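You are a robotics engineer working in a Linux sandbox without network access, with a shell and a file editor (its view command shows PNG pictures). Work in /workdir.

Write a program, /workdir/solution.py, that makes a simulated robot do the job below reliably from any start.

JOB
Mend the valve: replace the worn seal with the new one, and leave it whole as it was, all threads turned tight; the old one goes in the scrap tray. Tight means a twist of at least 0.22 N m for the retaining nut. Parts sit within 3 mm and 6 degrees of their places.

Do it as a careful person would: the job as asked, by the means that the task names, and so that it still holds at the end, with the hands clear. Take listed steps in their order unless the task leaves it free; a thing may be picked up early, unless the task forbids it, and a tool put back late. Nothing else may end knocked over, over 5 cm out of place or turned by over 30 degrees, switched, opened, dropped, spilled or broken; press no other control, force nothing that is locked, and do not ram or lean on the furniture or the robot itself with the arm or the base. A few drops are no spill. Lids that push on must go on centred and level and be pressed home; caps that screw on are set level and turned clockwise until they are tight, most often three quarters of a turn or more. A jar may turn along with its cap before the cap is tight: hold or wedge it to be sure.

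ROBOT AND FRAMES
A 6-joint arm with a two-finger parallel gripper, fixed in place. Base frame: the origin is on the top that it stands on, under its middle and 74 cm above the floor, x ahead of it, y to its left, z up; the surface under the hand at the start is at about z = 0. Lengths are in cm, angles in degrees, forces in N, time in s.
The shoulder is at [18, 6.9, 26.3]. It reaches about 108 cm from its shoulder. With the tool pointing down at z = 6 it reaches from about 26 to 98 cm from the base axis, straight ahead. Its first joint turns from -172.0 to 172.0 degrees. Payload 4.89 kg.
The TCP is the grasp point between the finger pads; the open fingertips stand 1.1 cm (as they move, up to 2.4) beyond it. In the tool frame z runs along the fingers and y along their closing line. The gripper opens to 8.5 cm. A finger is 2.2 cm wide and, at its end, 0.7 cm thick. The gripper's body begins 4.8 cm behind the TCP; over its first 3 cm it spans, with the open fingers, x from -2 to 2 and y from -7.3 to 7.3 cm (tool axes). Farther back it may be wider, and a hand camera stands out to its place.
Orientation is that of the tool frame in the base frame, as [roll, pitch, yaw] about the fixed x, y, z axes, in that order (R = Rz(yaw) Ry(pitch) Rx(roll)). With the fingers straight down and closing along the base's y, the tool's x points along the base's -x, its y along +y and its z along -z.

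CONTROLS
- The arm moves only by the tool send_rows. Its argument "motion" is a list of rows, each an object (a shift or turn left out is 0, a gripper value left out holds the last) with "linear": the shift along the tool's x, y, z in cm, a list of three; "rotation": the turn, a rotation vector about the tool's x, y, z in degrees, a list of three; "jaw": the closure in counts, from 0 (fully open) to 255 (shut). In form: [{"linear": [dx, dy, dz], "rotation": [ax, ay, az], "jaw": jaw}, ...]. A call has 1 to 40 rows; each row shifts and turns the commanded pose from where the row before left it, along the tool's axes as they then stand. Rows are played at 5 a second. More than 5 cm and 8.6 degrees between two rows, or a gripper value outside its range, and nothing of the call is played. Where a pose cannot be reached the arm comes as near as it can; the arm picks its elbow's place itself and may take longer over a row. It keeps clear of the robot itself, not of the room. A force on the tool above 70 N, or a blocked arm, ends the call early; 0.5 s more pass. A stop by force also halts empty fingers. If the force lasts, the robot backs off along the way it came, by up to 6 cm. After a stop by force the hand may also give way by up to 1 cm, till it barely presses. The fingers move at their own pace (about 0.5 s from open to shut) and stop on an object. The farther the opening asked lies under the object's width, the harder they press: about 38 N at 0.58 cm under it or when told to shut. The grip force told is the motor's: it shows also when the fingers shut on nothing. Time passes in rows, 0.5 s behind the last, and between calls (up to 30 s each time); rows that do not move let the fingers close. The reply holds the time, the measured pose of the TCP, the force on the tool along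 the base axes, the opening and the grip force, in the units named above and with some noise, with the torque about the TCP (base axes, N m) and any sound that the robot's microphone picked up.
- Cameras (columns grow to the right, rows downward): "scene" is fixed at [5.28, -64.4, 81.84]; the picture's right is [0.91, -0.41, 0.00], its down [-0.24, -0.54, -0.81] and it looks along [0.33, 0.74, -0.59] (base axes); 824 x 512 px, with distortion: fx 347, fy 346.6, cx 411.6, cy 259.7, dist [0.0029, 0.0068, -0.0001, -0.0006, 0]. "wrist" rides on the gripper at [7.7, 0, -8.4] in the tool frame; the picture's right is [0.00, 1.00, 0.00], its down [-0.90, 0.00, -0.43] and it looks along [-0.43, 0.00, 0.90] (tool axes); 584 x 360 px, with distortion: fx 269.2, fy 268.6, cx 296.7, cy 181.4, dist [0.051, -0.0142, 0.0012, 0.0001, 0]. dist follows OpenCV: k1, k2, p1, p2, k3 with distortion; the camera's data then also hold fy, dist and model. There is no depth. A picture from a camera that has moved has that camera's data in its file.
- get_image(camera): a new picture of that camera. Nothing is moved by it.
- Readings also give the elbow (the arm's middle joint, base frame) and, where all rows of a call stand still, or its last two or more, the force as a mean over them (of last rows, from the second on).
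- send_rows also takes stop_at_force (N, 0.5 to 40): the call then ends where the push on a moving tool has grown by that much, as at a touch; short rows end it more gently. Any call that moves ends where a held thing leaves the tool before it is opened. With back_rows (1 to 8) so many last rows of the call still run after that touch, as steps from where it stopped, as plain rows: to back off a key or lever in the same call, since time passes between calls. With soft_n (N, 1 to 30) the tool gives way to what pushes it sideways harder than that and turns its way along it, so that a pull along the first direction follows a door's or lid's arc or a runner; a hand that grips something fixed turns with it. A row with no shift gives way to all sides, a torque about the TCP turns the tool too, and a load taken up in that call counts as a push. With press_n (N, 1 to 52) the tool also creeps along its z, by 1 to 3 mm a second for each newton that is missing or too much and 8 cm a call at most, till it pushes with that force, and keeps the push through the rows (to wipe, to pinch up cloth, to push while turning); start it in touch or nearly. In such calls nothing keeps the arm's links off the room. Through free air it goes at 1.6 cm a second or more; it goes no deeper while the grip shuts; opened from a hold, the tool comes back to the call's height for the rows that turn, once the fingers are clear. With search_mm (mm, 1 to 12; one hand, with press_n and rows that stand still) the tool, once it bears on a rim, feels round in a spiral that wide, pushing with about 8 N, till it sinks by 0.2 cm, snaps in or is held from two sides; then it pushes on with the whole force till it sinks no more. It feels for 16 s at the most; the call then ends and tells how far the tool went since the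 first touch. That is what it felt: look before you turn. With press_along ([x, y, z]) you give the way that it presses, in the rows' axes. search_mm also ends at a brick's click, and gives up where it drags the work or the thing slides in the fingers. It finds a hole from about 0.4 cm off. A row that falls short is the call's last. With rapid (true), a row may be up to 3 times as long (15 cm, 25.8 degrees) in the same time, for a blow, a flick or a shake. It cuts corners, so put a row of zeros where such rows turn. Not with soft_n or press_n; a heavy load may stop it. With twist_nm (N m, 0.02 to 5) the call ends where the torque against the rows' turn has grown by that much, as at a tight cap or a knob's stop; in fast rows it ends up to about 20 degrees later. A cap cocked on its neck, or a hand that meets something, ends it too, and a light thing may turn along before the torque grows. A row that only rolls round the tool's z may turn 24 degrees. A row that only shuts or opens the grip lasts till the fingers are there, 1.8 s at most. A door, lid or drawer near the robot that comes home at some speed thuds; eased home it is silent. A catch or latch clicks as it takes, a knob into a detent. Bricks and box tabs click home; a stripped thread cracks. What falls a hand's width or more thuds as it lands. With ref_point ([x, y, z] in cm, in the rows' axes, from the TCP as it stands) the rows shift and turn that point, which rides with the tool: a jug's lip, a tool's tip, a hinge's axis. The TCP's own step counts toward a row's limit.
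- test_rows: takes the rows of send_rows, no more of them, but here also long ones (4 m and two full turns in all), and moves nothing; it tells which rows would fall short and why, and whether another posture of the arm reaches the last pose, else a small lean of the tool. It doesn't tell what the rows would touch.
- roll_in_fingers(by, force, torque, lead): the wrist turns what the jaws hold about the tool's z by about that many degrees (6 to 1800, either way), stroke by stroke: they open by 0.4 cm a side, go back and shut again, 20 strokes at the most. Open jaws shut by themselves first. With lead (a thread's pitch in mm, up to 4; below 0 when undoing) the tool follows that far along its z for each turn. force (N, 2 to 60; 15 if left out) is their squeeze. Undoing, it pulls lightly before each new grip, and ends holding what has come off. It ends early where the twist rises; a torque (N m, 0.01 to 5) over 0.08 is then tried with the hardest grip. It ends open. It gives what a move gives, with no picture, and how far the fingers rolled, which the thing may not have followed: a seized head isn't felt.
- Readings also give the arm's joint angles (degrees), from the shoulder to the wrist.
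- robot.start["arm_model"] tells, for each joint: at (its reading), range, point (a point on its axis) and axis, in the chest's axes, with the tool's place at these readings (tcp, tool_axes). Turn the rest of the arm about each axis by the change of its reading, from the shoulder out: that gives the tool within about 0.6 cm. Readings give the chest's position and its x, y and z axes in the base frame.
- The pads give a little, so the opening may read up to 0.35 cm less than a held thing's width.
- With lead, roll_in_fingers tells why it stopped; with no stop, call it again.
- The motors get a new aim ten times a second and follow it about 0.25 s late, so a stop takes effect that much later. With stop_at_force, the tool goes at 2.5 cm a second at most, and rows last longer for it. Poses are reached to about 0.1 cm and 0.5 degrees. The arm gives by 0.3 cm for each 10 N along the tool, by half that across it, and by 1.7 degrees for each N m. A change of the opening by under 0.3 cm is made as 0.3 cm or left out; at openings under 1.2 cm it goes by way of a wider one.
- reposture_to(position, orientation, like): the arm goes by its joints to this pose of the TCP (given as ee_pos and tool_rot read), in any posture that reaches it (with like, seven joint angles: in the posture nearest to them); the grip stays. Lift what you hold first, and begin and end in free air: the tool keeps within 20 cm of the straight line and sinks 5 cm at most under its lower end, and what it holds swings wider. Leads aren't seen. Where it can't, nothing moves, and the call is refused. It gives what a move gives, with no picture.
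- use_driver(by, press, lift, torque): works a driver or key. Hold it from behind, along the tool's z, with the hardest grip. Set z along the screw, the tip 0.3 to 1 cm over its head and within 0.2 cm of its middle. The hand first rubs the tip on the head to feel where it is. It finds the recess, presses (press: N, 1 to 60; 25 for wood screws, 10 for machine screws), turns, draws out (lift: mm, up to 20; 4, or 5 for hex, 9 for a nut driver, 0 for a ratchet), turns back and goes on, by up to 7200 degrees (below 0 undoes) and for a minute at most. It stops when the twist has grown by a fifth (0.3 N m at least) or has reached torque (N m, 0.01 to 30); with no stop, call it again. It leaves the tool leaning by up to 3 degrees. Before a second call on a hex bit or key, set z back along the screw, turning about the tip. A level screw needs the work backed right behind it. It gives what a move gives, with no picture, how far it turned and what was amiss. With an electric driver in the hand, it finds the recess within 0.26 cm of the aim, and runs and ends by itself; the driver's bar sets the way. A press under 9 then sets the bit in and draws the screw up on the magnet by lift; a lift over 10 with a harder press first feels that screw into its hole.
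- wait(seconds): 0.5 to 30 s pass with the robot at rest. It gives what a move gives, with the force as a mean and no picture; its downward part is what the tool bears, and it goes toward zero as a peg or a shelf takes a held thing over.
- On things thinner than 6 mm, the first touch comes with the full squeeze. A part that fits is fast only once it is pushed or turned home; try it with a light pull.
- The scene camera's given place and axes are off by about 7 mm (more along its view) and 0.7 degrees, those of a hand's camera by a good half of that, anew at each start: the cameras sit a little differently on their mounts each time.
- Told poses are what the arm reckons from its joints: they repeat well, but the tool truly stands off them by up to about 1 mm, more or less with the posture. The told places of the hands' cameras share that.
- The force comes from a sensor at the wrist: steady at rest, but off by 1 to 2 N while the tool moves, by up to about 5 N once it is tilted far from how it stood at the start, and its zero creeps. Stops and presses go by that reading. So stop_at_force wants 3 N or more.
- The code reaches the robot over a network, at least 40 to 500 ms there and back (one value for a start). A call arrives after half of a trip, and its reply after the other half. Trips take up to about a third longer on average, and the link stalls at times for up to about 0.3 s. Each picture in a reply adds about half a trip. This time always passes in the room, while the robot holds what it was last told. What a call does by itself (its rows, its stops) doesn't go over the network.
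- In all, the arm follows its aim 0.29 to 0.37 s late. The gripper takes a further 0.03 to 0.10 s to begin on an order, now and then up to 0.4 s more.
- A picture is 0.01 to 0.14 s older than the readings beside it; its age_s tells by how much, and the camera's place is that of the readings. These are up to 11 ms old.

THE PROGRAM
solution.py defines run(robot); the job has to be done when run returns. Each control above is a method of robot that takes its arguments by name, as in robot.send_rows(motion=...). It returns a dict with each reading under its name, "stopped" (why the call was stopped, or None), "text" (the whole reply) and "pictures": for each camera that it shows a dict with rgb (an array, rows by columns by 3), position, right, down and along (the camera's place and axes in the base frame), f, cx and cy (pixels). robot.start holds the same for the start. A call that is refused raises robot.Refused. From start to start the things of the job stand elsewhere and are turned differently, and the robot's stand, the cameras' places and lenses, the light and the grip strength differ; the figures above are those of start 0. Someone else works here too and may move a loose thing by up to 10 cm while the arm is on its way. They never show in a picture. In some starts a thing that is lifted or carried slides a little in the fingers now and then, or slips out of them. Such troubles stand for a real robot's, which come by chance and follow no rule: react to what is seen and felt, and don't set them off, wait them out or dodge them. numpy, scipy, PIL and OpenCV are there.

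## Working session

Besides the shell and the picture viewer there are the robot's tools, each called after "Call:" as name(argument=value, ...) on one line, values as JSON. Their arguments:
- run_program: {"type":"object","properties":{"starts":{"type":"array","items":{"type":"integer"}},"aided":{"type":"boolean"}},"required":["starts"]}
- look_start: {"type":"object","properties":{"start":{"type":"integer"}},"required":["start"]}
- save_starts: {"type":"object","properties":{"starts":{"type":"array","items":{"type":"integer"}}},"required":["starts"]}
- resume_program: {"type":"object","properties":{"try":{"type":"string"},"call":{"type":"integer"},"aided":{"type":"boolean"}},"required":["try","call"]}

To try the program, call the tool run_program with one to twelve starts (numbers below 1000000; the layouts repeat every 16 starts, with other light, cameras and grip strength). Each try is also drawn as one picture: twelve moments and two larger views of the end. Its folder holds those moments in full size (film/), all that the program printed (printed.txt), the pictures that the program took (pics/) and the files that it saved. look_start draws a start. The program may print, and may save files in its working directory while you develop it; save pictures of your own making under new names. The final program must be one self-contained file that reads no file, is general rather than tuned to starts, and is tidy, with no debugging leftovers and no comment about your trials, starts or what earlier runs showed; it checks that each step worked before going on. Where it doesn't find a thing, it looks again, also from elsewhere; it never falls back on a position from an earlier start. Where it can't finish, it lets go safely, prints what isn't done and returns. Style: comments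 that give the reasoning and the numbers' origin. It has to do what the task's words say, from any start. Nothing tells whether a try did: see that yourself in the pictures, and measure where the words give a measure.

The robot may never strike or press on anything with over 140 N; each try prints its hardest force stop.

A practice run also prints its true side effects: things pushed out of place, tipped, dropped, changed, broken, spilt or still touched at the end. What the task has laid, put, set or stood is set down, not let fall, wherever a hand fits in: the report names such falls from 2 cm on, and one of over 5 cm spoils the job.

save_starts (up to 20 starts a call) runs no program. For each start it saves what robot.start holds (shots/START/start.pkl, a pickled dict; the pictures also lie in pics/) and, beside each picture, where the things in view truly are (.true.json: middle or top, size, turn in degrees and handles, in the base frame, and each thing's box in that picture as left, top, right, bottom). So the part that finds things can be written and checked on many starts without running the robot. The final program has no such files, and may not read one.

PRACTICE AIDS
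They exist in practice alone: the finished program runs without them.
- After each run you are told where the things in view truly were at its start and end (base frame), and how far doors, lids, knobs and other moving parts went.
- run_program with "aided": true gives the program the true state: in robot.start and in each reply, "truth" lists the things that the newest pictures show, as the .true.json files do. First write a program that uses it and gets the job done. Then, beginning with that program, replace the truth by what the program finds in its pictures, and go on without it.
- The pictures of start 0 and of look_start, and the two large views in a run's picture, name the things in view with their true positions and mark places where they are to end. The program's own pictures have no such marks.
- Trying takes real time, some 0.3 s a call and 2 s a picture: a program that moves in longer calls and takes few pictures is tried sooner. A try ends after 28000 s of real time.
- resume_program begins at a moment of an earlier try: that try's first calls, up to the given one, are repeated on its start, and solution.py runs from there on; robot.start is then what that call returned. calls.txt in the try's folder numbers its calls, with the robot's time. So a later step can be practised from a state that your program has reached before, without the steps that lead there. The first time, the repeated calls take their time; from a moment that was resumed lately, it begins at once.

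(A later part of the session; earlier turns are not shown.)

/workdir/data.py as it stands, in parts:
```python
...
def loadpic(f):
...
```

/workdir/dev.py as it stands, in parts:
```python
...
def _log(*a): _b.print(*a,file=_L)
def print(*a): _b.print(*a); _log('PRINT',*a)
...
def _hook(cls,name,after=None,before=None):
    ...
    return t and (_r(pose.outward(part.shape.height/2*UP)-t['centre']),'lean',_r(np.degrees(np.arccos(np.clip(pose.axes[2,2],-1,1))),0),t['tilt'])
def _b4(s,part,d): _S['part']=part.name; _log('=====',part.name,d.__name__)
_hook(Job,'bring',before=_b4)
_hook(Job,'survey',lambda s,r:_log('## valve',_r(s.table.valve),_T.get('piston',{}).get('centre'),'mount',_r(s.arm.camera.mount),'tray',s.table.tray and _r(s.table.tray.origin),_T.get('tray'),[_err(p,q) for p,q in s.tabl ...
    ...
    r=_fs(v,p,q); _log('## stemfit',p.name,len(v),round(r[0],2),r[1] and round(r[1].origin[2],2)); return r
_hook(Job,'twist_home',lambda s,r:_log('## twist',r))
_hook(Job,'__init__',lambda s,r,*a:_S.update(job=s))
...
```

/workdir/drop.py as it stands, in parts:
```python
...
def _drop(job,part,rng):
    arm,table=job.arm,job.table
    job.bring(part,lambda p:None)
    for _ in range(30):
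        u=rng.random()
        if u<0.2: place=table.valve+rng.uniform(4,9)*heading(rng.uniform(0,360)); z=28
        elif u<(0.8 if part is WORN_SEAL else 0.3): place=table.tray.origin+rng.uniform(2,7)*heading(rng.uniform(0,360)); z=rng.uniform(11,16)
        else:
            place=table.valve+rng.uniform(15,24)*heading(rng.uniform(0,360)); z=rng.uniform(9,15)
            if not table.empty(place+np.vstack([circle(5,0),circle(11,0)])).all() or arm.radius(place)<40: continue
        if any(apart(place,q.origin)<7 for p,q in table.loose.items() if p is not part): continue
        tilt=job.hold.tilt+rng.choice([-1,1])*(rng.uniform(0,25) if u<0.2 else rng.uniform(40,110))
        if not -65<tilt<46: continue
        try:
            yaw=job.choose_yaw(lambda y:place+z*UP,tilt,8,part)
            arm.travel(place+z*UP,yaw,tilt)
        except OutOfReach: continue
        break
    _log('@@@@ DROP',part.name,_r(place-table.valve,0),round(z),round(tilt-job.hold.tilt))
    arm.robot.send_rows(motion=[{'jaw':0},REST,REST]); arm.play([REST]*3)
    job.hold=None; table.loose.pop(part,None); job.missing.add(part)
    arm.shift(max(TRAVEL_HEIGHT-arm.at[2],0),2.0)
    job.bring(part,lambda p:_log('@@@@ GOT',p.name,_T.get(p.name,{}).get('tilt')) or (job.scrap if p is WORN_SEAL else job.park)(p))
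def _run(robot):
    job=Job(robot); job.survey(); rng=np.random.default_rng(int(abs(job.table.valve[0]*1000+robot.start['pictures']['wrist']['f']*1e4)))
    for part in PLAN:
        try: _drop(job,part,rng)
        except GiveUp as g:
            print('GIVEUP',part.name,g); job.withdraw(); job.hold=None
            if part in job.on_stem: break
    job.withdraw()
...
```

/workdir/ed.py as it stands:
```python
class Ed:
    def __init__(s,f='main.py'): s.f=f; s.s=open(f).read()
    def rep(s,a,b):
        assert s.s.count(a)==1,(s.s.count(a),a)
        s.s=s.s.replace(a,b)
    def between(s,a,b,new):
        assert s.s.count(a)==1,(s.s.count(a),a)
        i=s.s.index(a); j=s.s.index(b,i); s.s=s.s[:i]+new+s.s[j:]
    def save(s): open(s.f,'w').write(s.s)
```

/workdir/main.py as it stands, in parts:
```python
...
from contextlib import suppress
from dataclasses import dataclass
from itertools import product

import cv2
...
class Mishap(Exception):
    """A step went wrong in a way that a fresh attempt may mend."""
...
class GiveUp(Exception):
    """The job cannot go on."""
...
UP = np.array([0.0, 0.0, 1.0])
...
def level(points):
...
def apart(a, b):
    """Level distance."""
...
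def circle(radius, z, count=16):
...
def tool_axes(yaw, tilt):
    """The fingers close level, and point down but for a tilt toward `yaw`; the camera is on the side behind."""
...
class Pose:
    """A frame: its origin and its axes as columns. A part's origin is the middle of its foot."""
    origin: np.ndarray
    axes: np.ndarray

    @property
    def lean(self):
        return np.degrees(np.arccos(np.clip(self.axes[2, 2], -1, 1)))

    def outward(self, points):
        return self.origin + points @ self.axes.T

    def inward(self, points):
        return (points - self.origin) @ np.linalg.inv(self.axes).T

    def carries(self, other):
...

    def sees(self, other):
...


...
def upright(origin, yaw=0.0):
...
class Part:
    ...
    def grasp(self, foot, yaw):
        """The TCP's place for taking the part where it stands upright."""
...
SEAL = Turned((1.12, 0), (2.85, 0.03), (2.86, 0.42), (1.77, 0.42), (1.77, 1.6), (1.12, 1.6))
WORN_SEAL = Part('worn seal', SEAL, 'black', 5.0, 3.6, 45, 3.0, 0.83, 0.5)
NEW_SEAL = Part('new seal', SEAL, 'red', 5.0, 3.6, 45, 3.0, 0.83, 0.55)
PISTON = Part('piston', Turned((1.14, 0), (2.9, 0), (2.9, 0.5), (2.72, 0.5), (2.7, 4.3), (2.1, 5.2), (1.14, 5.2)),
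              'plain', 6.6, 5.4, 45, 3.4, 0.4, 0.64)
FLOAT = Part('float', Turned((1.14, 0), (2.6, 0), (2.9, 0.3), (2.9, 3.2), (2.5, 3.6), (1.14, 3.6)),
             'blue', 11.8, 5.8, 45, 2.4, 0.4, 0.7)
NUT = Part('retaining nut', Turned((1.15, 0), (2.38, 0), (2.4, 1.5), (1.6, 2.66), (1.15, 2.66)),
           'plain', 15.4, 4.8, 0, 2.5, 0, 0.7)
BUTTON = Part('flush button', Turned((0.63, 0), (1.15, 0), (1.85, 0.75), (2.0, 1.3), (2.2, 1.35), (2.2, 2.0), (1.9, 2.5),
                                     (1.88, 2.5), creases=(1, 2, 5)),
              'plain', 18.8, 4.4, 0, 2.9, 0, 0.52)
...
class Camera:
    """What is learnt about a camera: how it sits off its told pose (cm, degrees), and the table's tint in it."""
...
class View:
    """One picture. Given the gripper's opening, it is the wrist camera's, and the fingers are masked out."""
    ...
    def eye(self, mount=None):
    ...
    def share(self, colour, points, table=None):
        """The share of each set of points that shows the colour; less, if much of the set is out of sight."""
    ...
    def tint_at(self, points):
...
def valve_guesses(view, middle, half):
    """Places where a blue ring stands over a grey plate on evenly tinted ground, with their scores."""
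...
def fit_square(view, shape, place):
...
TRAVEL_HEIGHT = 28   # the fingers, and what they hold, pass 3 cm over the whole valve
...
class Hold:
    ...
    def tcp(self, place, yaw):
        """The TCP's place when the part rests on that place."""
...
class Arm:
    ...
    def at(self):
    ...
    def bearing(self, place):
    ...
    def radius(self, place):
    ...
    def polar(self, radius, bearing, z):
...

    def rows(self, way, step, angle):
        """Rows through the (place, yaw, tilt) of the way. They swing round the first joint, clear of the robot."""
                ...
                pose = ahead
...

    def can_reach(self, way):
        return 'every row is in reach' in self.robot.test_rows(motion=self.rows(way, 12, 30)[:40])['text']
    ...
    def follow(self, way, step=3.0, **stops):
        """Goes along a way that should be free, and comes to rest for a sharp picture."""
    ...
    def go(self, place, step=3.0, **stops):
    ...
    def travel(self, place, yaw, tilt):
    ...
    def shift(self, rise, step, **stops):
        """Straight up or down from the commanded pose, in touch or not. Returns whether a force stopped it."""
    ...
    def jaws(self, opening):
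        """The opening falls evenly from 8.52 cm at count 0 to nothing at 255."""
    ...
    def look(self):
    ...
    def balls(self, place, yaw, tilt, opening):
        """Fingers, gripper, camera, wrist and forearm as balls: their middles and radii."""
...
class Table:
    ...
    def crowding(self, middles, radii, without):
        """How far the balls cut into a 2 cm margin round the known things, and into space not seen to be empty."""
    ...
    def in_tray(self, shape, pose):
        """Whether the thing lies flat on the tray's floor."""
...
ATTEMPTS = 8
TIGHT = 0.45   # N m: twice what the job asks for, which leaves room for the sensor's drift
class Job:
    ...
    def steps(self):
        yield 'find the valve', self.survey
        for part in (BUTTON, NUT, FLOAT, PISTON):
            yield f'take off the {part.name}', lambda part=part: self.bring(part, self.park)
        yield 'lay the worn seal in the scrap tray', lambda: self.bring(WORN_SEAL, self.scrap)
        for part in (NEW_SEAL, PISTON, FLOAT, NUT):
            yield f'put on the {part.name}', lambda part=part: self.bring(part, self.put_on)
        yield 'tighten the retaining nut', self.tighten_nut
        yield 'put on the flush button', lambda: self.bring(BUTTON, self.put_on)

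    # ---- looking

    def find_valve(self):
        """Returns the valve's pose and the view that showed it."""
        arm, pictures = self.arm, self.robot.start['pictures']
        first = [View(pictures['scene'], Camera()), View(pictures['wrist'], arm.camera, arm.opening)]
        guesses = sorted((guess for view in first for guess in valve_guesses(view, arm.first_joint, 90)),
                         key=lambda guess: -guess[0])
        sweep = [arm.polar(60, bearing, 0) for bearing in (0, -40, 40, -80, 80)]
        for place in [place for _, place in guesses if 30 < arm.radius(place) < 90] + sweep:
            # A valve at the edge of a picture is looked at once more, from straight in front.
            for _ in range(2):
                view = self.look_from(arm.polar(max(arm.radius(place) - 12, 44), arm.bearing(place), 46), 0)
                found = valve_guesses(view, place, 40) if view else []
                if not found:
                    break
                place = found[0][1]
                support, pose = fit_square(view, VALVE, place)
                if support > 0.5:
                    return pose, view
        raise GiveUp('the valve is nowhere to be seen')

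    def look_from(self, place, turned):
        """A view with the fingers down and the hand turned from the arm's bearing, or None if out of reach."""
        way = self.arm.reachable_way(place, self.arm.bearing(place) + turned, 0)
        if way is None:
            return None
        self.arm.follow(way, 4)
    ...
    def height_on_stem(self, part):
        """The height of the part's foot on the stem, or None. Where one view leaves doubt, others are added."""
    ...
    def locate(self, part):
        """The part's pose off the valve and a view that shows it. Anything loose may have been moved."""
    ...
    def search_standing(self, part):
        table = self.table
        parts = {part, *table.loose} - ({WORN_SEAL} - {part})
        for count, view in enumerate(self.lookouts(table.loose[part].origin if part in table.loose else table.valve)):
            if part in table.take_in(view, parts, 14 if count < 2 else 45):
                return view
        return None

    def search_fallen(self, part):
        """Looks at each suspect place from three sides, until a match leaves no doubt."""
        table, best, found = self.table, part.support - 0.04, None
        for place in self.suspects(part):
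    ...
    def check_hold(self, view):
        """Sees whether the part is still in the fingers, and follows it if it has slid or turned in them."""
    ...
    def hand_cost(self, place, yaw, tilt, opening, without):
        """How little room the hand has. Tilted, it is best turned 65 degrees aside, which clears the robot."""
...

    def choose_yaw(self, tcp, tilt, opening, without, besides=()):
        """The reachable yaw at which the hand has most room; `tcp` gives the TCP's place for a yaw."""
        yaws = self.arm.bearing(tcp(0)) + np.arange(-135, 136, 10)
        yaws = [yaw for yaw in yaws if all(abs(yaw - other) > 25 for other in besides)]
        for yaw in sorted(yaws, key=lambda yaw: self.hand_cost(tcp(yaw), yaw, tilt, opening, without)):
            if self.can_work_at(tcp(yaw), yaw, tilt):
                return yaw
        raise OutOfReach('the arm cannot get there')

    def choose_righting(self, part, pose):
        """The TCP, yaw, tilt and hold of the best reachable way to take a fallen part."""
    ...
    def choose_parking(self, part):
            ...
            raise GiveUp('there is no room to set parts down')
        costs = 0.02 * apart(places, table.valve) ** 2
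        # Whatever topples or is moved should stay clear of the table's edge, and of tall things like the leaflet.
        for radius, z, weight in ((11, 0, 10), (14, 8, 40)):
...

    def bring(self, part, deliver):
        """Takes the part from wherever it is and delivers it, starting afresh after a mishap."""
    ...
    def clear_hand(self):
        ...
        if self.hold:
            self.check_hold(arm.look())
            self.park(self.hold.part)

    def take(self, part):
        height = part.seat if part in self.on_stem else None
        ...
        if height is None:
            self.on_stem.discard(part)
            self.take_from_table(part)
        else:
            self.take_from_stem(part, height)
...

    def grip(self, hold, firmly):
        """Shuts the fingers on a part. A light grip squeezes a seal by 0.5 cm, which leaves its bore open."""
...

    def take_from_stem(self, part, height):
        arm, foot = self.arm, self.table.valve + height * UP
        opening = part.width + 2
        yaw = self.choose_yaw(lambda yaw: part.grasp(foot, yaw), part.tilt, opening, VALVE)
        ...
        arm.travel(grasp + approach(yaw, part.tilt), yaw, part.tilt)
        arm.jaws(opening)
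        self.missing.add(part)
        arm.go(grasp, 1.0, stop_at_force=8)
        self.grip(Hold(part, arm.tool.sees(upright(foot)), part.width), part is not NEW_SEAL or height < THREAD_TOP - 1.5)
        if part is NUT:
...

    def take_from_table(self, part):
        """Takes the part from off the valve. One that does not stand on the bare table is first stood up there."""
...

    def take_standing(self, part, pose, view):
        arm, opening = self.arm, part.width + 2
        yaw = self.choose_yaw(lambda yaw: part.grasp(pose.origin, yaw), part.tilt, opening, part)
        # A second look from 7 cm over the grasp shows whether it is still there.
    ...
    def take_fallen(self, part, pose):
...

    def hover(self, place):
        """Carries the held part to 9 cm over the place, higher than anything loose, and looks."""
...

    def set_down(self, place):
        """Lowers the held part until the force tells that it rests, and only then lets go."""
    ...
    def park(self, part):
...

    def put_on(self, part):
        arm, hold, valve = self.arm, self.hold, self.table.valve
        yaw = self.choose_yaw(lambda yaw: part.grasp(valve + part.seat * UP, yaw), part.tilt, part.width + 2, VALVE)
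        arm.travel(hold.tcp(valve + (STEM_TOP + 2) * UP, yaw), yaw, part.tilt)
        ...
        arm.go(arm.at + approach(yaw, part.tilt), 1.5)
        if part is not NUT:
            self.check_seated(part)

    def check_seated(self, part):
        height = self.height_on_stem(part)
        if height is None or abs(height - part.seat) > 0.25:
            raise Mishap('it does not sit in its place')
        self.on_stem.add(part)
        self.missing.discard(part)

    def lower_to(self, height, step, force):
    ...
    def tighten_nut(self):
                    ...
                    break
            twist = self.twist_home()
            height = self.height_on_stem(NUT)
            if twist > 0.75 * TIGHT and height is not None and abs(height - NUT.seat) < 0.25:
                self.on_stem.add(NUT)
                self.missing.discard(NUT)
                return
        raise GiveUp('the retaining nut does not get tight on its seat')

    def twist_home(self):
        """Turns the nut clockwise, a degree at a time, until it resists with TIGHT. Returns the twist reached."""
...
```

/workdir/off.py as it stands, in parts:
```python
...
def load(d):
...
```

```bash
cd /workdir && cp main.py main_v4.py && cat > e3.py <<'E'
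from ed import Ed
e=Ed()
e.rep('from dataclasses import dataclass\n','from dataclasses import dataclass\nfrom functools import partial\n')
e.between('    def rows(self, way, step, angle):','    def can_reach(self, way):','''    def stations(self, way, step, angle):
        """Even steps through the (place, yaw, tilt) of the way. They swing round the first joint, clear of the robot."""
        last = np.array([self.radius(self.at), self.bearing(self.at), self.at[2], self.yaw, self.tilt])
        for place, yaw, tilt in way:
            goal = np.array([self.radius(place), self.bearing(place), place[2], yaw, tilt])
            change = goal - last
            length = np.linalg.norm([change[0], np.radians(change[1]) * max(goal[0], last[0]), change[2]])
            count = int(max(length / step, np.hypot(*change[3:]) / angle)) + 1
            for k in range(1, count + 1):
                between = last + change * k / count
                yield self.polar(*between[:3]), *between[3:]
            last = goal

    def rows(self, way, step, angle):
        poses = [self.tool] + [Pose(place, tool_axes(yaw, tilt)) for place, yaw, tilt in self.stations(way, step, angle)]
        return [{'linear': row.origin.tolist(), 'rotation': Rotation.from_matrix(row.axes).as_rotvec(degrees=True).tolist()}
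                for row in map(Pose.sees, poses, poses[1:])]

''')
e.between('''        for part in (BUTTON, NUT, FLOAT, PISTON):
            yield''','    # ---- looking','''        for part in (BUTTON, NUT, FLOAT, PISTON):
            yield f'take off the {part.name}', partial(self.persist, self.take_off, part)
        yield 'lay the worn seal in the scrap tray', partial(self.persist, self.scrap, WORN_SEAL)
        for part in (NEW_SEAL, PISTON, FLOAT, NUT):
            yield f'put on the {part.name}', partial(self.persist, self.put_on, part)
        yield 'tighten the retaining nut', self.tighten_nut
        yield 'put on the flush button', partial(self.persist, self.put_on, BUTTON)

    def persist(self, step, part):
        """Does the step, starting it afresh after a mishap."""
        for attempt in range(ATTEMPTS):
            try:
                if attempt:
                    self.clear_hand()
                return step(part)
            except Mishap as mishap:
                print(f'{part.name}: {mishap}; trying again')
                if isinstance(mishap, Lost):
                    self.hold = None
                # After two failures nothing is taken for granted about where and how it lies.
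                if isinstance(mishap, Lost) or attempt:
                    self.missing.add(part)
        raise GiveUp(f'the {part.name} failed {ATTEMPTS} times')

    def clear_hand(self):
        """Raises the hand to travel height, and sets down on the table what it still holds."""
        arm = self.arm
        if not self.hold:
            arm.jaws(min(arm.opening + 1.5, 8.5))
        arm.shift(max(TRAVEL_HEIGHT - arm.at[2], 0), 1.0, stop_at_force=40)
        if self.hold:
            self.check_hold(arm.look())
            self.park(self.hold.part)

''')
e.between('    def bring(self, part, deliver):','    def grip(self, hold, firmly):','''    def take_off(self, part):
        if self.take_from_stem(part):
            self.park(part)
        else:
            self.stand_up(part)

    def take(self, part):
        if self.take_from_stem(part):
            return
        pose, view = self.stand_up(part)
        with suppress(OutOfReach):
            return self.take_standing(part, pose, view)
        # Beyond the reach of its usual grasp, it is first fetched like a fallen part.
        self.take_fallen(part, pose)
        self.park(part)
        self.take_standing(part, *self.stand_up(part))

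''')
e.rep('''    def take_from_stem(self, part, height):
        arm, foot = self.arm, self.table.valve + height * UP
''','''    def take_from_stem(self, part):
        """Returns whether the part was there."""
        height = self.height_on_stem(part) if part in self.missing else part.seat if part in self.on_stem else None
        self.on_stem.discard(part)
        if height is None:
            return False
        self.missing.add(part)
        arm, foot = self.arm, self.table.valve + height * UP
''')
e.rep('''        arm.jaws(opening)
        self.missing.add(part)
        arm.go(grasp, 1.0, stop_at_force=8)
''','''        arm.jaws(opening)
        arm.go(grasp, 1.0, stop_at_force=8)
''')
e.rep('''        self.on_stem.discard(part)
        self.check_hold(arm.look())
''','''        self.check_hold(arm.look())
        self.missing.discard(part)
        return True
''')
e.between('    def take_from_table(self, part):','    def take_standing(self, part, pose, view):','''    def stand_up(self, part):
        """Sees to it that the part stands on the bare table. Returns its pose and a view that shows it."""
        for _ in range(5):
            pose, view = self.locate(part)
            if pose.stands:
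                self.missing.discard(part)
                return pose, view
            self.take_fallen(part, pose)
            self.park(part)
        raise Mishap('it does not stay upright')

''')
e.rep('''        arm, opening = self.arm, part.width + 2
        yaw = self.choose_yaw(lambda yaw: part.grasp(pose.origin''','''        arm, opening, pose = self.arm, part.width + 2, upright(level(pose.origin))
        yaw = self.choose_yaw(lambda yaw: part.grasp(pose.origin''')
e.rep('''    def outward(self, points):
        return self.origin''','''    @property
    def stands(self):
        """Whether it is upright on the bare table, as far as a fit can tell."""
        return self.lean < 8 and self.origin[2] < 0.25

    def outward(self, points):
        return self.origin''')
e.rep('''        costs = 0.02 * apart(places, table.valve) ** 2
''','''        costs = 0.01 * (apart(places, arm.at) ** 2 + apart(places, table.valve) ** 2)
''')
e.rep('''    def choose_yaw(self, tcp, tilt, opening, without, besides=()):
        """The reachable yaw at which the hand has most room; `tcp` gives the TCP's place for a yaw."""
        yaws = self.arm.bearing(tcp(0)) + np.arange(-135, 136, 10)
        yaws = [yaw for yaw in yaws if all(abs(yaw - other) > 25 for other in besides)]
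        for yaw in sorted(yaws, key=lambda yaw: self.hand_cost(tcp(yaw), yaw, tilt, opening, without)):
''','''    def choose_yaw(self, tcp, tilt, opening, without, besides=()):
        """The reachable yaw at which the hand has most room; `tcp` gives the TCP's place for a yaw."""
        def cost(yaw):
            # A held part is not swung round more than needed.
            swing = abs(yaw - self.arm.yaw) / 45 if self.hold else 0
            return swing + self.hand_cost(tcp(yaw), yaw, tilt, opening, without)

        yaws = self.arm.bearing(tcp(0)) + np.arange(-135, 136, 10)
        for yaw in sorted((yaw for yaw in yaws if all(abs(yaw - other) > 25 for other in besides)), key=cost):
''')
e.between('    def hover(self, place):','    def set_down(self, place):','''    def carry(self, *goal):
        """Carries the held part to a (place, yaw, tilt); low, so that it cannot fall far, if there is room all along."""
        arm, table = self.arm, self.table
        if arm.at[2] < goal[0][2]:
            arm.go(level(arm.at) + goal[0][2] * UP, 1.5, stop_at_force=15)
        stations = list(arm.stations([goal], 3, 10))
        costs = [table.crowding(*arm.balls(*station, arm.opening), self.hold.part) for station in stations]
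        gaps = [apart(place, table.valve) for place, _, _ in stations]
        if max(costs) < max(costs[0], costs[-1]) + 1.5 and min(gaps) > np.clip(gaps[0] - 0.5, 7, 11) and arm.can_reach([goal]):
            arm.follow([goal])
        else:
            arm.travel(*goal)

    def hover(self, place):
        """Carries the held part to 9 cm over the place, higher than anything loose, and looks."""
        hold = self.hold
        yaw = self.choose_yaw(lambda yaw: hold.tcp(place, yaw), hold.tilt, hold.width + 1.4, hold.part)
        # Tilted backward, the camera would have the part between itself and the place.
        self.carry(hold.tcp(place + 9 * UP, yaw), yaw, max(hold.tilt, 0))
        view = self.arm.look()
        self.check_hold(view)
        return view

''')
e.rep('''        table = self.table
        if self.hold:   # else it has slipped into the tray already
''','''        table = self.table
        if not self.take_from_stem(part):
            pose, view = self.locate(part)
            if pose.stands:
                with suppress(OutOfReach):
                    self.take_standing(part, pose, view)
            if not self.hold and not table.in_tray(SEAL, pose):
                self.take_fallen(part, pose)
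        if self.hold:
''')
e.rep('''    def put_on(self, part):
''','''    def put_on(self, part):
        self.take(part)
''')
e.save()
s=open('dev.py').read()
s=s.replace("def _b4(s,part,d):","def _b4(s,d,part):").replace("_hook(Job,'bring'","_hook(Job,'persist'")
open('dev.py','w').write(s)
s=open('drop.py').read()
s=s.replace("job.bring(part,lambda p:None)","job.persist(job.take,part)")
s=s.replace("job.bring(part,lambda p:_log('@@@@ GOT',p.name,_T.get(p.name,{}).get('tilt')) or (job.scrap if p is WORN_SEAL else job.park)(p))","job.persist(job.scrap if part is WORN_SEAL else job.take_off,part); _log('@@@@ GOT',part.name,_T.get(part.name,{}).get('tilt'))")
open('drop.py','w').write(s)
E
python3 e3.py && python3 -c "import main" && grep -n "on_stem" main.py && cat rep2.py && ls runs/027_start49
```

```text
526:def fit_on_stem(views, part, valve):
905:        self.on_stem = {WORN_SEAL, PISTON, FLOAT, NUT, BUTTON}
1013:    def height_on_stem(self, part):
1021:            support, pose = fit_on_stem(views, part, self.table.valve)
1242:        height = self.height_on_stem(part) if part in self.missing else part.seat if part in self.on_stem else None
1243:        self.on_stem.discard(part)
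1442:        height = self.height_on_stem(part)
1445:        self.on_stem.add(part)
1486:            height = self.height_on_stem(NUT)
1496:            height = self.height_on_stem(NUT)
1498:                self.on_stem.add(NUT)
import sys,glob,re
for d in sorted(glob.glob('runs/%s*'%sys.argv[1])):
    L=open(d+'/log.txt').read().split('\n'); print(d)
    last=None;n=0
    for i,l in enumerate(L):
        o=None
        if l.startswith('@@@@'): o=l; n=0
        elif l.startswith('## fallen'): o='   '+l[10:].replace("'lean', ",'')
        elif l.startswith('## righting'): o='   '+l[3:]
        elif l.startswith(('PRINT','Trace')):
            p=L[i-1]; o=' !'+l[6:].replace('; trying again','')+' | '+re.sub(r' Tz.*?( w [\d.]+)',r'\1',p)[:170]; n+=1
        if o and (n<=int(sys.argv[2]) or 'GIVEUP' in o): print(o[:230])
calls.txt
film
film.png
log.txt
meta.json
pics
printed.txt
solution.py
```

```bash
cd /workdir && cat > e4.py <<'E'
from ed import Ed
e=Ed()
e.rep('''        self.on_stem = {WORN_SEAL, PISTON, FLOAT, NUT, BUTTON}
''','''        self.untouched = {WORN_SEAL, PISTON, FLOAT, NUT, BUTTON}   # still in their seats
''')
e.rep('''part.seat if part in self.on_stem else None
        self.on_stem.discard(part)
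''','''part.seat if part in self.untouched else None
        self.untouched.discard(part)
''')
e.rep('''        if part is not NUT:
            self.check_seated(part)

    def check_seated(self, part):
        height = self.height_on_stem(part)
        if height is None or abs(height - part.seat) > 0.25:
            raise Mishap('it does not sit in its place')
        self.on_stem.add(part)
        self.missing.discard(part)
''','''        if part is not NUT and not self.seated(part):
            raise Mishap('it does not sit in its place')

    def seated(self, part):
        """Whether the part is seen at its height; the job allows 0.3 cm."""
        height = self.height_on_stem(part)
        return height is not None and abs(height - part.seat) < 0.25
''')
e.rep('''            twist = self.twist_home()
            height = self.height_on_stem(NUT)
            if twist > 0.75 * TIGHT and height is not None and abs(height - NUT.seat) < 0.25:
                self.on_stem.add(NUT)
                self.missing.discard(NUT)
                return
''','''            if self.twist_home() > 0.75 * TIGHT and self.seated(NUT):
                return
''')
e.rep('''goal[0][2] * UP, 1.5, stop_at_force=15)''','''goal[0][2] * UP)''')
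e.save()
s=open('drop.py').read()
s=s.replace("if part in job.on_stem: break","if part in job.untouched: break")
open('drop.py','w').write(s)
s=open('dev.py').read()
s=s.replace("_hook(Job,'twist_home'","_hook(Job,'carry',lambda s,r,*a:_log('## carry'))\n_hook(Job,'twist_home'")
open('dev.py','w').write(s)
E
python3 e4.py && cat main.py dev.py drop.py > solution.py && python3 -c "import solution"
```

```text
(no output)
```

Call:
run_program(starts=[72,73,74,86], aided=true)

```text
start 72: the program ran to its end; ended at 1713 s after 797 calls; force stops 0; side effects: valve nut on the floor; valve worn was dropped, not set down; picture: runs/029_start72/film.png
truly, at the start (base frame, cm): new seal middle [74.3, 20.3, 0.8], turned -92.0 degrees; piston middle [60.0, 16.8, 9.2], turned 0.0 degrees; float middle [60.0, 16.8, 13.6], turned 0.0 degrees; retaining nut middle [60.0, 16.8, 16.7], turned 0.0 degrees; flush button middle [60.0, 16.8, 20.0], turned 0.0 degrees; worn seal middle [60.0, 16.8, 5.8], turned 0.0 degrees; valve scrap top [77.9, 6.1, 0.4], turned 88.0 degrees
truly, at the end (base frame, cm): new seal middle [75.1, 15.9, 0.8], turned 105.0 degrees; piston middle [38.1, 26.2, 2.6], turned -128.0 degrees; float middle [64.1, -1.2, 1.8], turned 40.0 degrees; flush button middle [74.3, 24.2, 1.3], turned 68.0 degrees; worn seal middle [77.4, 8.0, 1.2], turned -81.0 degrees; valve scrap top [77.6, 7.8, 0.4], turned 100.0 degrees; scrap tray middle [77.6, 7.8, 1.1], turned 100.0 degrees; leaflet middle [70.4, 39.8, 13.3], turned 13.0 degrees
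GIVEUP retaining nut the retaining nut is nowhere to be seen
piston: it slipped out of the fingers; trying again
worn seal: the fingers did not close on it; trying again
worn seal: the fingers did not close on it; trying again
worn seal: the hand met something; trying again
worn seal: the hand met something; trying again
worn seal: the fingers did not close on it; trying again
worn seal: it slipped out of the fingers; trying again

start 73: the program ran to its end; ended at 1417 s after 576 calls; force stops 0; side effects: valve button on the floor; picture: runs/029_start73/film.png
truly, at the start (base frame, cm): new seal middle [77.9, -1.6, 0.8], turned 90.0 degrees; piston middle [50.0, 6.8, 9.2], turned 0.0 degrees; float middle [50.0, 6.8, 13.6], turned 0.0 degrees; retaining nut middle [50.0, 6.8, 16.7], turned 0.0 degrees; flush button middle [50.0, 6.8, 20.0], turned 0.0 degrees; worn seal middle [50.0, 6.8, 5.8], turned 0.0 degrees; valve scrap top [67.6, 11.2, 0.4], turned -132.0 degrees; leaflet middle [54.1, 41.1, 13.3], turned -4.0 degrees
truly, at the end (base frame, cm): new seal middle [40.0, -13.1, 0.8], turned -41.0 degrees; piston middle [52.1, -13.2, 2.6], turned -116.0 degrees; float middle [61.9, -9.3, 1.8], turned 20.0 degrees; retaining nut middle [70.2, -1.1, 1.4], turned -168.0 degrees; worn seal middle [68.1, 10.8, 1.2], turned 1.0 degrees; valve scrap top [68.2, 11.0, 0.4], turned -136.0 degrees
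GIVEUP flush button the flush button is nowhere to be seen

start 74: the program crashed; ended at 7 s after 3 calls; force stops 1, the hardest at 81 N; side effects: none; picture: runs/029_start74/film.png
truly, at the start (base frame, cm): new seal middle [48.6, -40.3, 0.8], turned 173.0 degrees; piston middle [40.2, -30.5, 9.2], turned -45.0 degrees; float middle [40.2, -30.5, 13.6], turned -45.0 degrees; retaining nut middle [40.2, -30.5, 16.7], turned -45.0 degrees; flush button middle [40.2, -30.5, 20.0], turned -45.0 degrees; worn seal middle [40.2, -30.5, 5.8], turned -45.0 degrees; valve scrap top [62.6, -51.2, 0.4], turned -67.0 degrees
truly, at the end (base frame, cm): new seal middle [48.6, -40.3, 0.8], turned 173.0 degrees; piston middle [40.2, -30.5, 9.2], turned -45.0 degrees; float middle [40.2, -30.5, 13.6], turned -45.0 degrees; retaining nut middle [40.2, -30.5, 16.7], turned -45.0 degrees; flush button middle [40.2, -30.5, 20.0], turned -45.0 degrees; worn seal middle [40.2, -30.5, 5.8], turned -45.0 degrees; valve scrap top [62.6, -51.2, 0.4], turned -67.0 degrees; leaflet middle [56.0, -6.6, 13.3], turned -53.0 degrees
Traceback (most recent call last):
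  File "solution.py", line 1634, in run
    try: _run(_Proxy(robot))
         ~~~~^^^^^^^^^^^^^^^
  File "solution.py", line 1664, in _run
    job=Job(robot); job.survey(); rng=np.random.default_rng(int(abs(job.table.valve[0]*1000+robot.start['pictures']['wrist']['f']*1e4)))
                    ~~~~~~~~~~^^
  File "solution.py", line 1604, in g
    r=old(s,*a,**k)
  File "solution.py", line 981, in survey
    pose, view = self.find_valve()
                 ~~~~~~~~~~~~~~~^^
  File "solution.py", line 959, in find_valve
    view = self.look_from(arm.polar(max(arm.radius(place) - 12, 44), arm.bearing(place), 46), 0)
  File "solution.py", line 974, in look_from
    self.arm.follow(way, 4)
    ~~~~~~~~~~~~~~~^^^^^^^^
  File "solution.py", line 711, in follow
    raise Mishap('the hand met something')
<run_path>.Mishap: the hand met something

start 86: the program ran to its end; ended at 1429 s after 659 calls; force stops 0; side effects: valve button on the floor; picture: runs/029_start86/film.png
truly, at the start (base frame, cm): new seal middle [29.4, 52.2, 0.8], turned 117.0 degrees; piston middle [23.5, 40.2, 9.2], turned 45.0 degrees; float middle [23.5, 40.2, 13.6], turned 45.0 degrees; retaining nut middle [23.5, 40.2, 16.7], turned 45.0 degrees; flush button middle [23.5, 40.2, 20.0], turned 45.0 degrees; worn seal middle [23.5, 40.2, 5.8], turned 45.0 degrees; valve scrap top [49.7, 53.5, 0.4], turned 50.0 degrees; leaflet middle [4.0, 64.8, 13.3], turned 30.0 degrees
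truly, at the end (base frame, cm): new seal middle [39.7, 20.8, 0.8], turned -136.0 degrees; piston middle [53.6, 34.1, 2.6], turned -93.0 degrees; float middle [43.9, 31.6, 1.8], turned 43.0 degrees; retaining nut middle [39.2, 70.1, 1.4], turned 155.0 degrees; flush button middle [135.3, -67.2, -72.3], turned -155.0 degrees; worn seal middle [49.8, 53.3, 1.2], turned -53.0 degrees; valve scrap top [49.7, 53.5, 0.4], turned 50.0 degrees
GIVEUP flush button the flush button is nowhere to be seen
```

```bash
cd /workdir && cat runs/029_start74/log.txt | head; cat runs/029_start74/calls.txt | cut -c1-600; ls runs/029_start74/film runs/029_start74/pics
```

```text
1 survey/jaws 1.4 [35.11, -43.19, 42.07] F [0.0, 0.0, 0.0] Tz 0.0 w 8.53   
3 find_valve/look_from 7.0 [60.82, 16.92, 44.83] F [-2.3, -2.3, 1.6] Tz 0.03 w 8.53   stopped in row 23: the force on the tool passed it
Traceback (most recent call last):
  File "solution.py", line 1634, in run
    try: _run(_Proxy(robot))
         ~~~~^^^^^^^^^^^^^^^
  File "solution.py", line 1664, in _run
    job=Job(robot); job.survey(); rng=np.random.default_rng(int(abs(job.table.valve[0]*1000+robot.start['pictures']['wrist']['f']*1e4)))
                    ~~~~~~~~~~^^
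  File "solution.py", line 1604, in g
1 1.4 s send_rows
2 1.9 s test_rows
3 7.0 s send_rows
runs/029_start74/film:
00_0s.png
01_0s.png
02_0s.png
03_7s.png
04_7s.png
05_7s.png
06_7s.png
07_7s.png
08_7s.png
09_7s.png
10_7s.png
11_7s.png

runs/029_start74/pics:
000_scene.json
000_scene.png
000_wrist.json
000_wrist.png
```

View /workdir/runs/029_start74/film.png

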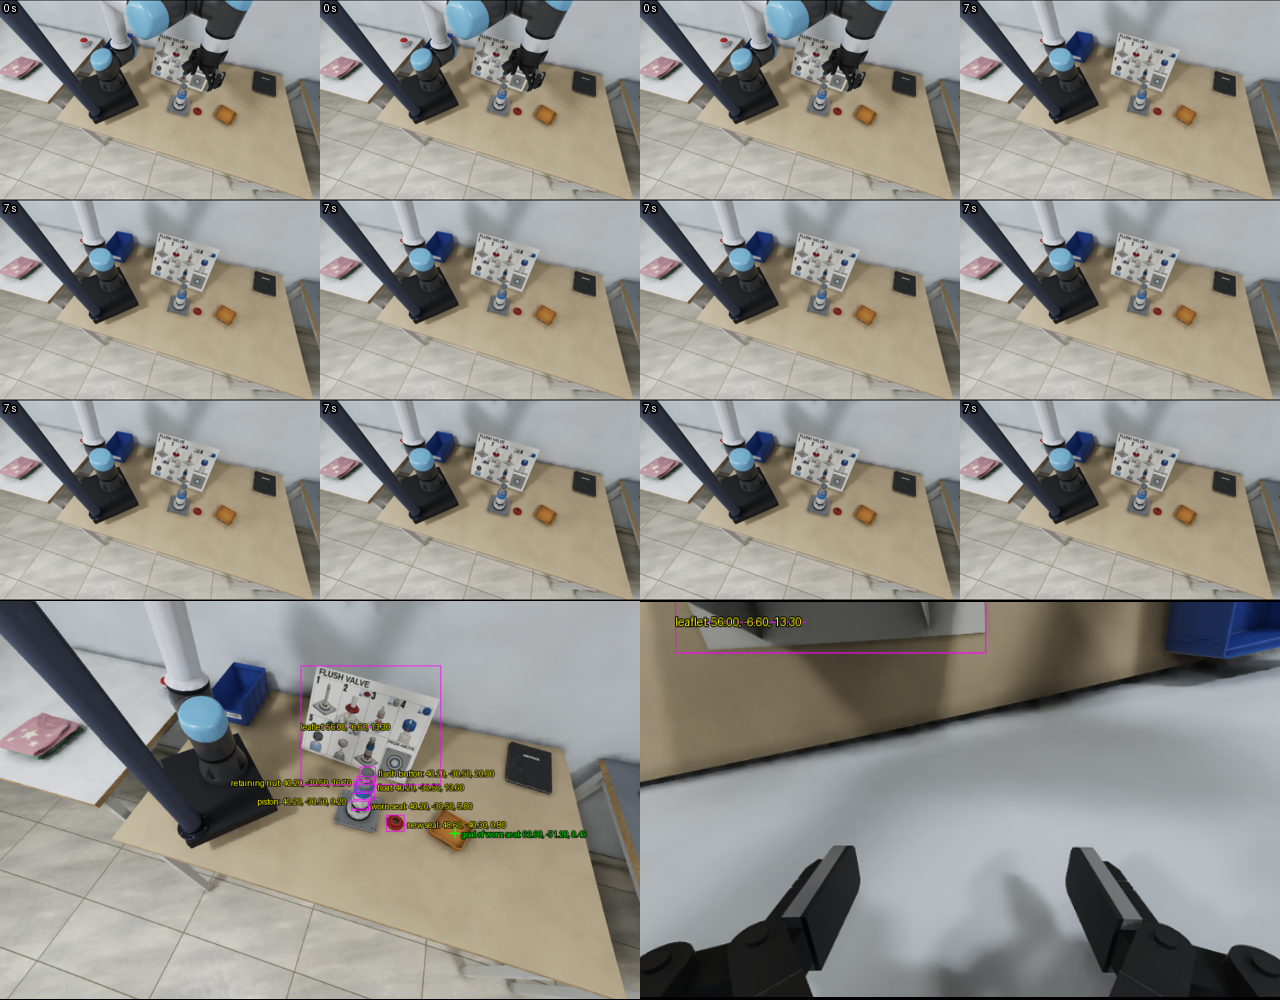

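```bash
cd /workdir && cat > t19.py <<'E'
from off import *
d='runs/029_start74/pics/'
for n,o in (('000_scene.png',None),('000_wrist.png',8.5)):
    v=M.View(loadpic(d+n),M.Camera(),o)
    print(n,[(round(s,2),np.round(p,0)) for s,p in M.valve_guesses(v,np.array([6.,0,0]),90)])
    t=np.array([40.2,-30.5,0])
    table=v.tint_at(t+M.ROUND_PLATE)
    print(' true: blue',v.share('blue',t+M.circle(2.6,14.2,12)),'grey',v.share('grey',t+M.circle(6,0.7),table),'table',v.share('table',t+M.ROUND_PLATE,table),table, v.tint_at(t+M.circle(2.6,14.2,12))-v.camera.tint)
a=cv2.imread(d+'000_scene.png'); b=cv2.imread(d+'000_wrist.png'); b=cv2.copyMakeBorder(b,0,152,0,0,cv2.BORDER_CONSTANT); cv2.imwrite('tmp.png',np.hstack([a,b]))
E
python3 t19.py; cat data.py; ls shots | wc -l
```

```text
000_scene.png [(np.float64(0.54), array([53., 55.,  0.])), (np.float64(0.43), array([ 39., -30.,   0.])), (np.float64(0.31), array([58., 49.,  0.]))]
 true: blue 0.25 grey 0.75 table 0.7083333333333334 [ 0.0700779 -0.1758101] [-0.13222152  0.24025792]
000_wrist.png [(np.float64(0.46), array([ 40., -30.,   0.]))]
 true: blue 0.5 grey 1.0 table 0.7916666666666666 [ 0.10402536 -0.18900776] [-0.31566387  0.4316172 ]
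import json,glob,numpy as np,cv2
def loadpic(f):
    c=json.load(open(f.replace('.png','.json'))); c['rgb']=cv2.imread(f)[:,:,::-1].copy(); return c
def run(d):
    m=json.load(open(d+'/meta.json')); f=sorted(glob.glob(d+'/pics/*wrist.png'))[1:]
    for x,g in zip(m,f):
        x['file']=g; x['T']={t['name']:t for t in x['truth']}
    return m
RUNS=['runs/014_start%d'%s for s in (0,1,2,3,5,7,8,9,10,12,14)]
16
```

View /workdir/tmp.png

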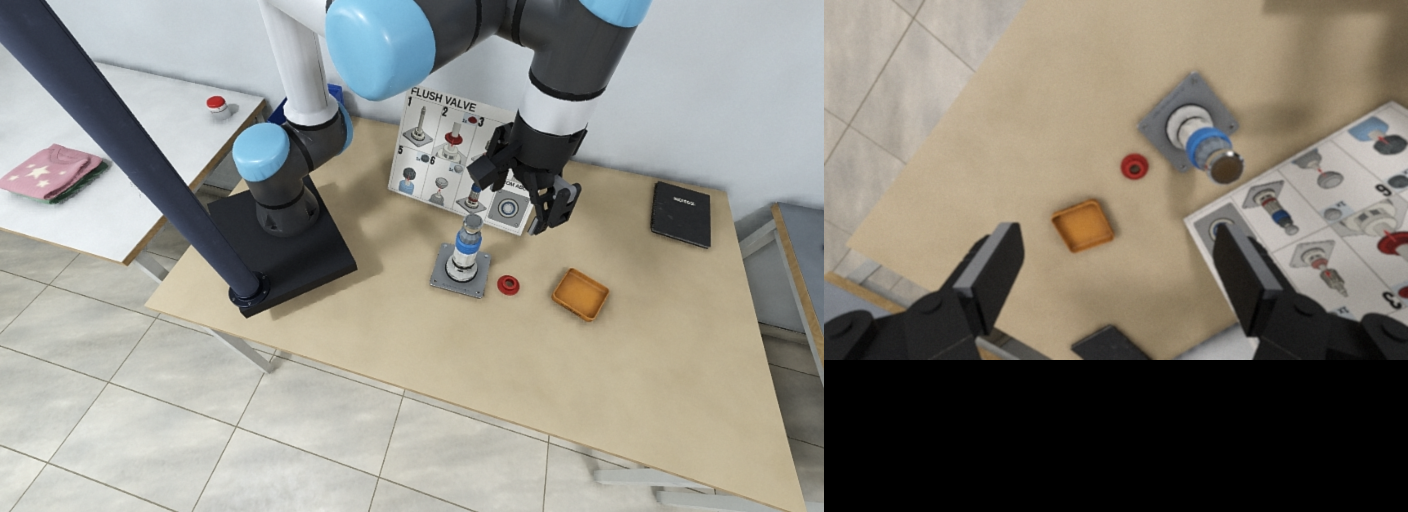

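Call:
save_starts(starts=[100,101,102,103,104,105,106,107,108,109,110,111,112,113,114,115,116,117,118,119])

```text
shots/100: start.pkl, pics/000_scene.true.json, pics/000_wrist.true.json
shots/101: start.pkl, pics/000_scene.true.json, pics/000_wrist.true.json
shots/102: start.pkl, pics/000_scene.true.json, pics/000_wrist.true.json
shots/103: start.pkl, pics/000_scene.true.json, pics/000_wrist.true.json
shots/104: start.pkl, pics/000_scene.true.json, pics/000_wrist.true.json
shots/105: start.pkl, pics/000_scene.true.json, pics/000_wrist.true.json
shots/106: start.pkl, pics/000_scene.true.json, pics/000_wrist.true.json
shots/107: start.pkl, pics/000_scene.true.json, pics/000_wrist.true.json
shots/108: start.pkl, pics/000_scene.true.json, pics/000_wrist.true.json
shots/109: start.pkl, pics/000_scene.true.json, pics/000_wrist.true.json
shots/110: start.pkl, pics/000_scene.true.json, pics/000_wrist.true.json
shots/111: start.pkl, pics/000_scene.true.json, pics/000_wrist.true.json
shots/112: start.pkl, pics/000_scene.true.json, pics/000_wrist.true.json
shots/113: start.pkl, pics/000_scene.true.json, pics/000_wrist.true.json
shots/114: start.pkl, pics/000_scene.true.json, pics/000_wrist.true.json
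shots/115: start.pkl, pics/000_scene.true.json, pics/000_wrist.true.json
shots/116: start.pkl, pics/000_scene.true.json, pics/000_wrist.true.json
shots/117: start.pkl, pics/000_scene.true.json, pics/000_wrist.true.json
shots/118: start.pkl, pics/000_scene.true.json, pics/000_wrist.true.json
shots/119: start.pkl, pics/000_scene.true.json, pics/000_wrist.true.json
```

Call:
save_starts(starts=[120,121,122,123,124,125,126,127,128,129,130,131,132,133,134,135,136,137,138,139])

```text
shots/120: start.pkl, pics/000_scene.true.json, pics/000_wrist.true.json
shots/121: start.pkl, pics/000_scene.true.json, pics/000_wrist.true.json
shots/122: start.pkl, pics/000_scene.true.json, pics/000_wrist.true.json
shots/123: start.pkl, pics/000_scene.true.json, pics/000_wrist.true.json
shots/124: start.pkl, pics/000_scene.true.json, pics/000_wrist.true.json
shots/125: start.pkl, pics/000_scene.true.json, pics/000_wrist.true.json
shots/126: start.pkl, pics/000_scene.true.json, pics/000_wrist.true.json
shots/127: start.pkl, pics/000_scene.true.json, pics/000_wrist.true.json
shots/128: start.pkl, pics/000_scene.true.json, pics/000_wrist.true.json
shots/129: start.pkl, pics/000_scene.true.json, pics/000_wrist.true.json
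shots/130: start.pkl, pics/000_scene.true.json, pics/000_wrist.true.json
shots/131: start.pkl, pics/000_scene.true.json, pics/000_wrist.true.json
shots/132: start.pkl, pics/000_scene.true.json, pics/000_wrist.true.json
shots/133: start.pkl, pics/000_scene.true.json, pics/000_wrist.true.json
shots/134: start.pkl, pics/000_scene.true.json, pics/000_wrist.true.json
shots/135: start.pkl, pics/000_scene.true.json, pics/000_wrist.true.json
shots/136: start.pkl, pics/000_scene.true.json, pics/000_wrist.true.json
shots/137: start.pkl, pics/000_scene.true.json, pics/000_wrist.true.json
shots/138: start.pkl, pics/000_scene.true.json, pics/000_wrist.true.json
shots/139: start.pkl, pics/000_scene.true.json, pics/000_wrist.true.json
```

Call:
save_starts(starts=[140,141,142,143,144,145,146,147,148,149,150,151,152,153,154,155,156,157,158,159])

```text
shots/140: start.pkl, pics/000_scene.true.json, pics/000_wrist.true.json
shots/141: start.pkl, pics/000_scene.true.json, pics/000_wrist.true.json
shots/142: start.pkl, pics/000_scene.true.json, pics/000_wrist.true.json
shots/143: start.pkl, pics/000_scene.true.json, pics/000_wrist.true.json
shots/144: start.pkl, pics/000_scene.true.json, pics/000_wrist.true.json
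shots/145: start.pkl, pics/000_scene.true.json, pics/000_wrist.true.json
shots/146: start.pkl, pics/000_scene.true.json, pics/000_wrist.true.json
shots/147: start.pkl, pics/000_scene.true.json, pics/000_wrist.true.json
shots/148: start.pkl, pics/000_scene.true.json, pics/000_wrist.true.json
shots/149: start.pkl, pics/000_scene.true.json, pics/000_wrist.true.json
shots/150: start.pkl, pics/000_scene.true.json, pics/000_wrist.true.json
shots/151: start.pkl, pics/000_scene.true.json, pics/000_wrist.true.json
shots/152: start.pkl, pics/000_scene.true.json, pics/000_wrist.true.json
shots/153: start.pkl, pics/000_scene.true.json, pics/000_wrist.true.json
shots/154: start.pkl, pics/000_scene.true.json, pics/000_wrist.true.json
shots/155: start.pkl, pics/000_scene.true.json, pics/000_wrist.true.json
shots/156: start.pkl, pics/000_scene.true.json, pics/000_wrist.true.json
shots/157: start.pkl, pics/000_scene.true.json, pics/000_wrist.true.json
shots/158: start.pkl, pics/000_scene.true.json, pics/000_wrist.true.json
shots/159: start.pkl, pics/000_scene.true.json, pics/000_wrist.true.json
```

```bash
cd /workdir && cat > t20.py <<'E'
from off import *
from multiprocessing import Pool
import re,os
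TRUE={}
for s in range(100,160):
    for c in ('scene','wrist'):
        t=json.load(open('shots/%d/pics/000_%s.true.json'%(s,c))); t=t if isinstance(t,list) else t.get('things',t)
        for x in t:
            if x['name'] in('piston','float','flush button'): TRUE[s%16]=M.level(x['centre'])
D={int(d.split('/')[1]):d for d in glob.glob('shots/*')}
for d in sorted(glob.glob('runs/*_start*')):
    if os.path.exists(d+'/pics/000_wrist.png'): D.setdefault(int(d.split('start')[1]),d)
def f(s):
    out=[]
    for n,o in (('scene',None),('wrist',8.5)):
        v=M.View(loadpic(D[s]+'/pics/000_%s.png'%n),M.Camera(),o)
        for sc,p in M.valve_guesses(v,np.array([6.,0,0]),90):
            sup,pose=M.fit_square(v,M.VALVE,p)
            out.append((s,n,sc,sup,float(M.apart(p,TRUE[s%16])),p,v.tint_at(p+M.ROUND_PLATE),v.eye().origin))
    return out
if __name__=='__main__':
    R=sum(Pool(2).map(f,sorted(D)),[]); pickle.dump((R,sorted(D),TRUE),open('v/G.pkl','wb'))
E
OMP_NUM_THREADS=1 OPENBLAS_NUM_THREADS=1 timeout 570 python3 t20.py; python3 - <<'E'
import pickle,numpy as np
R,S,T=pickle.load(open('/workdir/v/G.pkl','rb'))
print(len(S),{k:v[:2].tolist() for k,v in sorted(T.items())})
for n in ('scene','wrist'):
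    t=[r for r in R if r[1]==n and r[4]<4]; f=[r for r in R if r[1]==n and r[4]>=4]
    print(n,'true',len(t),'score',np.round(np.percentile([r[2] for r in t],[0,5,25,50]),2),'support',np.round(np.percentile([r[3] for r in t],[0,5,25,50]),2),'tint',np.round(np.percentile([r[6] for r in t],[0,100],axis=0),2).tolist())
    print(' false',len(f)); 
    for r in sorted(f,key=lambda r:-r[3])[:8]+sorted(f,key=lambda r:-r[2])[:8]: print('   ',r[0],round(r[2],2),round(r[3],2),round(r[4]),np.round(r[5]),np.round(r[6],2))
print('no true guess',[s for s in S if not any(r[0]==s and r[4]<4 for r in R)])
print('scene only',[s for s in S if not any(r[0]==s and r[4]<4 and r[1]=='wrist' for r in R)])
print('wrist only',[s for s in S if not any(r[0]==s and r[4]<4 and r[1]=='scene' for r in R)])
print(sorted((round(max([r[3] for r in R if r[0]==s and r[4]<4],default=0),2),s) for s in S)[:12])
E
```

```text
126 {0: [54.3, -23.5], 1: [55.0, 6.8], 2: [55.0, 6.8], 3: [55.0, -3.2], 4: [50.0, -3.2], 5: [50.0, -3.2], 6: [23.5, 40.2], 7: [60.0, 6.8], 8: [60.0, 16.8], 9: [50.0, 6.8], 10: [40.2, -30.5], 11: [55.0, 6.8], 12: [60.0, -8.2], 13: [55.0, -8.2], 14: [55.0, -8.2], 15: [55.0, 1.8]}
scene true 127 score [0.15 0.38 0.51 0.56] support [0.3  0.65 0.71 0.74] tint [[-0.02, -0.35], [0.2, -0.12]]
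 false 148
    111 0.11 0.41 5 [55. -3.  0.] [ 0.08 -0.21]
    32 0.31 0.41 67 [37. 42.  0.] [ 0.13 -0.23]
    118 0.12 0.4 31 [18. 70.  0.] [ 0.01 -0.15]
    120 0.26 0.37 61 [ 6. 47.  0.] [ 0.1  -0.25]
    17 0.11 0.37 4 [55.  2.  0.] [ 0.02 -0.17]
    6 0.14 0.36 31 [16. 70.  0.] [ 0.04 -0.19]
    18 0.17 0.36 65 [ 0. 42.  0.] [ 0.11 -0.18]
    114 0.11 0.36 8 [53. -0.  0.] [ 0.07 -0.17]
    74 0.54 0.13 86 [53. 55.  0.] [-0.06  0.05]
    45 0.54 0.24 84 [-16.  37.   0.] [-0.04 -0.02]
    156 0.53 0.17 98 [-22.  46.   0.] [-0.01 -0.06]
    11 0.5 0.23 79 [-17.  40.   0.] [-0.   -0.06]
    20 0.5 0.24 82 [-20.  40.   0.] [-0.07  0.  ]
    16 0.49 0.18 124 [-57.  31.   0.] [-0.01 -0.07]
    152 0.46 0.17 67 [-6. 32.  0.] [-0.05 -0.02]
    2 0.45 0.16 81 [-19.  40.   0.] [-0.04 -0.02]
wrist true 120 score [0.24 0.36 0.42 0.48] support [0.53 0.62 0.7  0.74] tint [[-0.1, -0.39], [0.21, -0.11]]
 false 2
    109 0.1 0.29 51 [90. 28.  0.] [ 0.02 -0.14]
    141 0.11 0.28 6 [ 55. -14.   0.] [ 0.08 -0.2 ]
    141 0.11 0.28 6 [ 55. -14.   0.] [ 0.08 -0.2 ]
    109 0.1 0.29 51 [90. 28.  0.] [ 0.02 -0.14]
no true guess []
scene only [10, 41, 54, 102, 106, 138]
wrist only []
[(np.float64(0.67), 110), (np.float64(0.67), 129), (np.float64(0.68), 41), (np.float64(0.69), 4), (np.float64(0.69), 33), (np.float64(0.69), 126), (np.float64(0.69), 128), (np.float64(0.7), 14), (np.float64(0.7), 27), (np.float64(0.7), 46), (np.float64(0.7), 108), (np.float64(0.7), 111)]
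```

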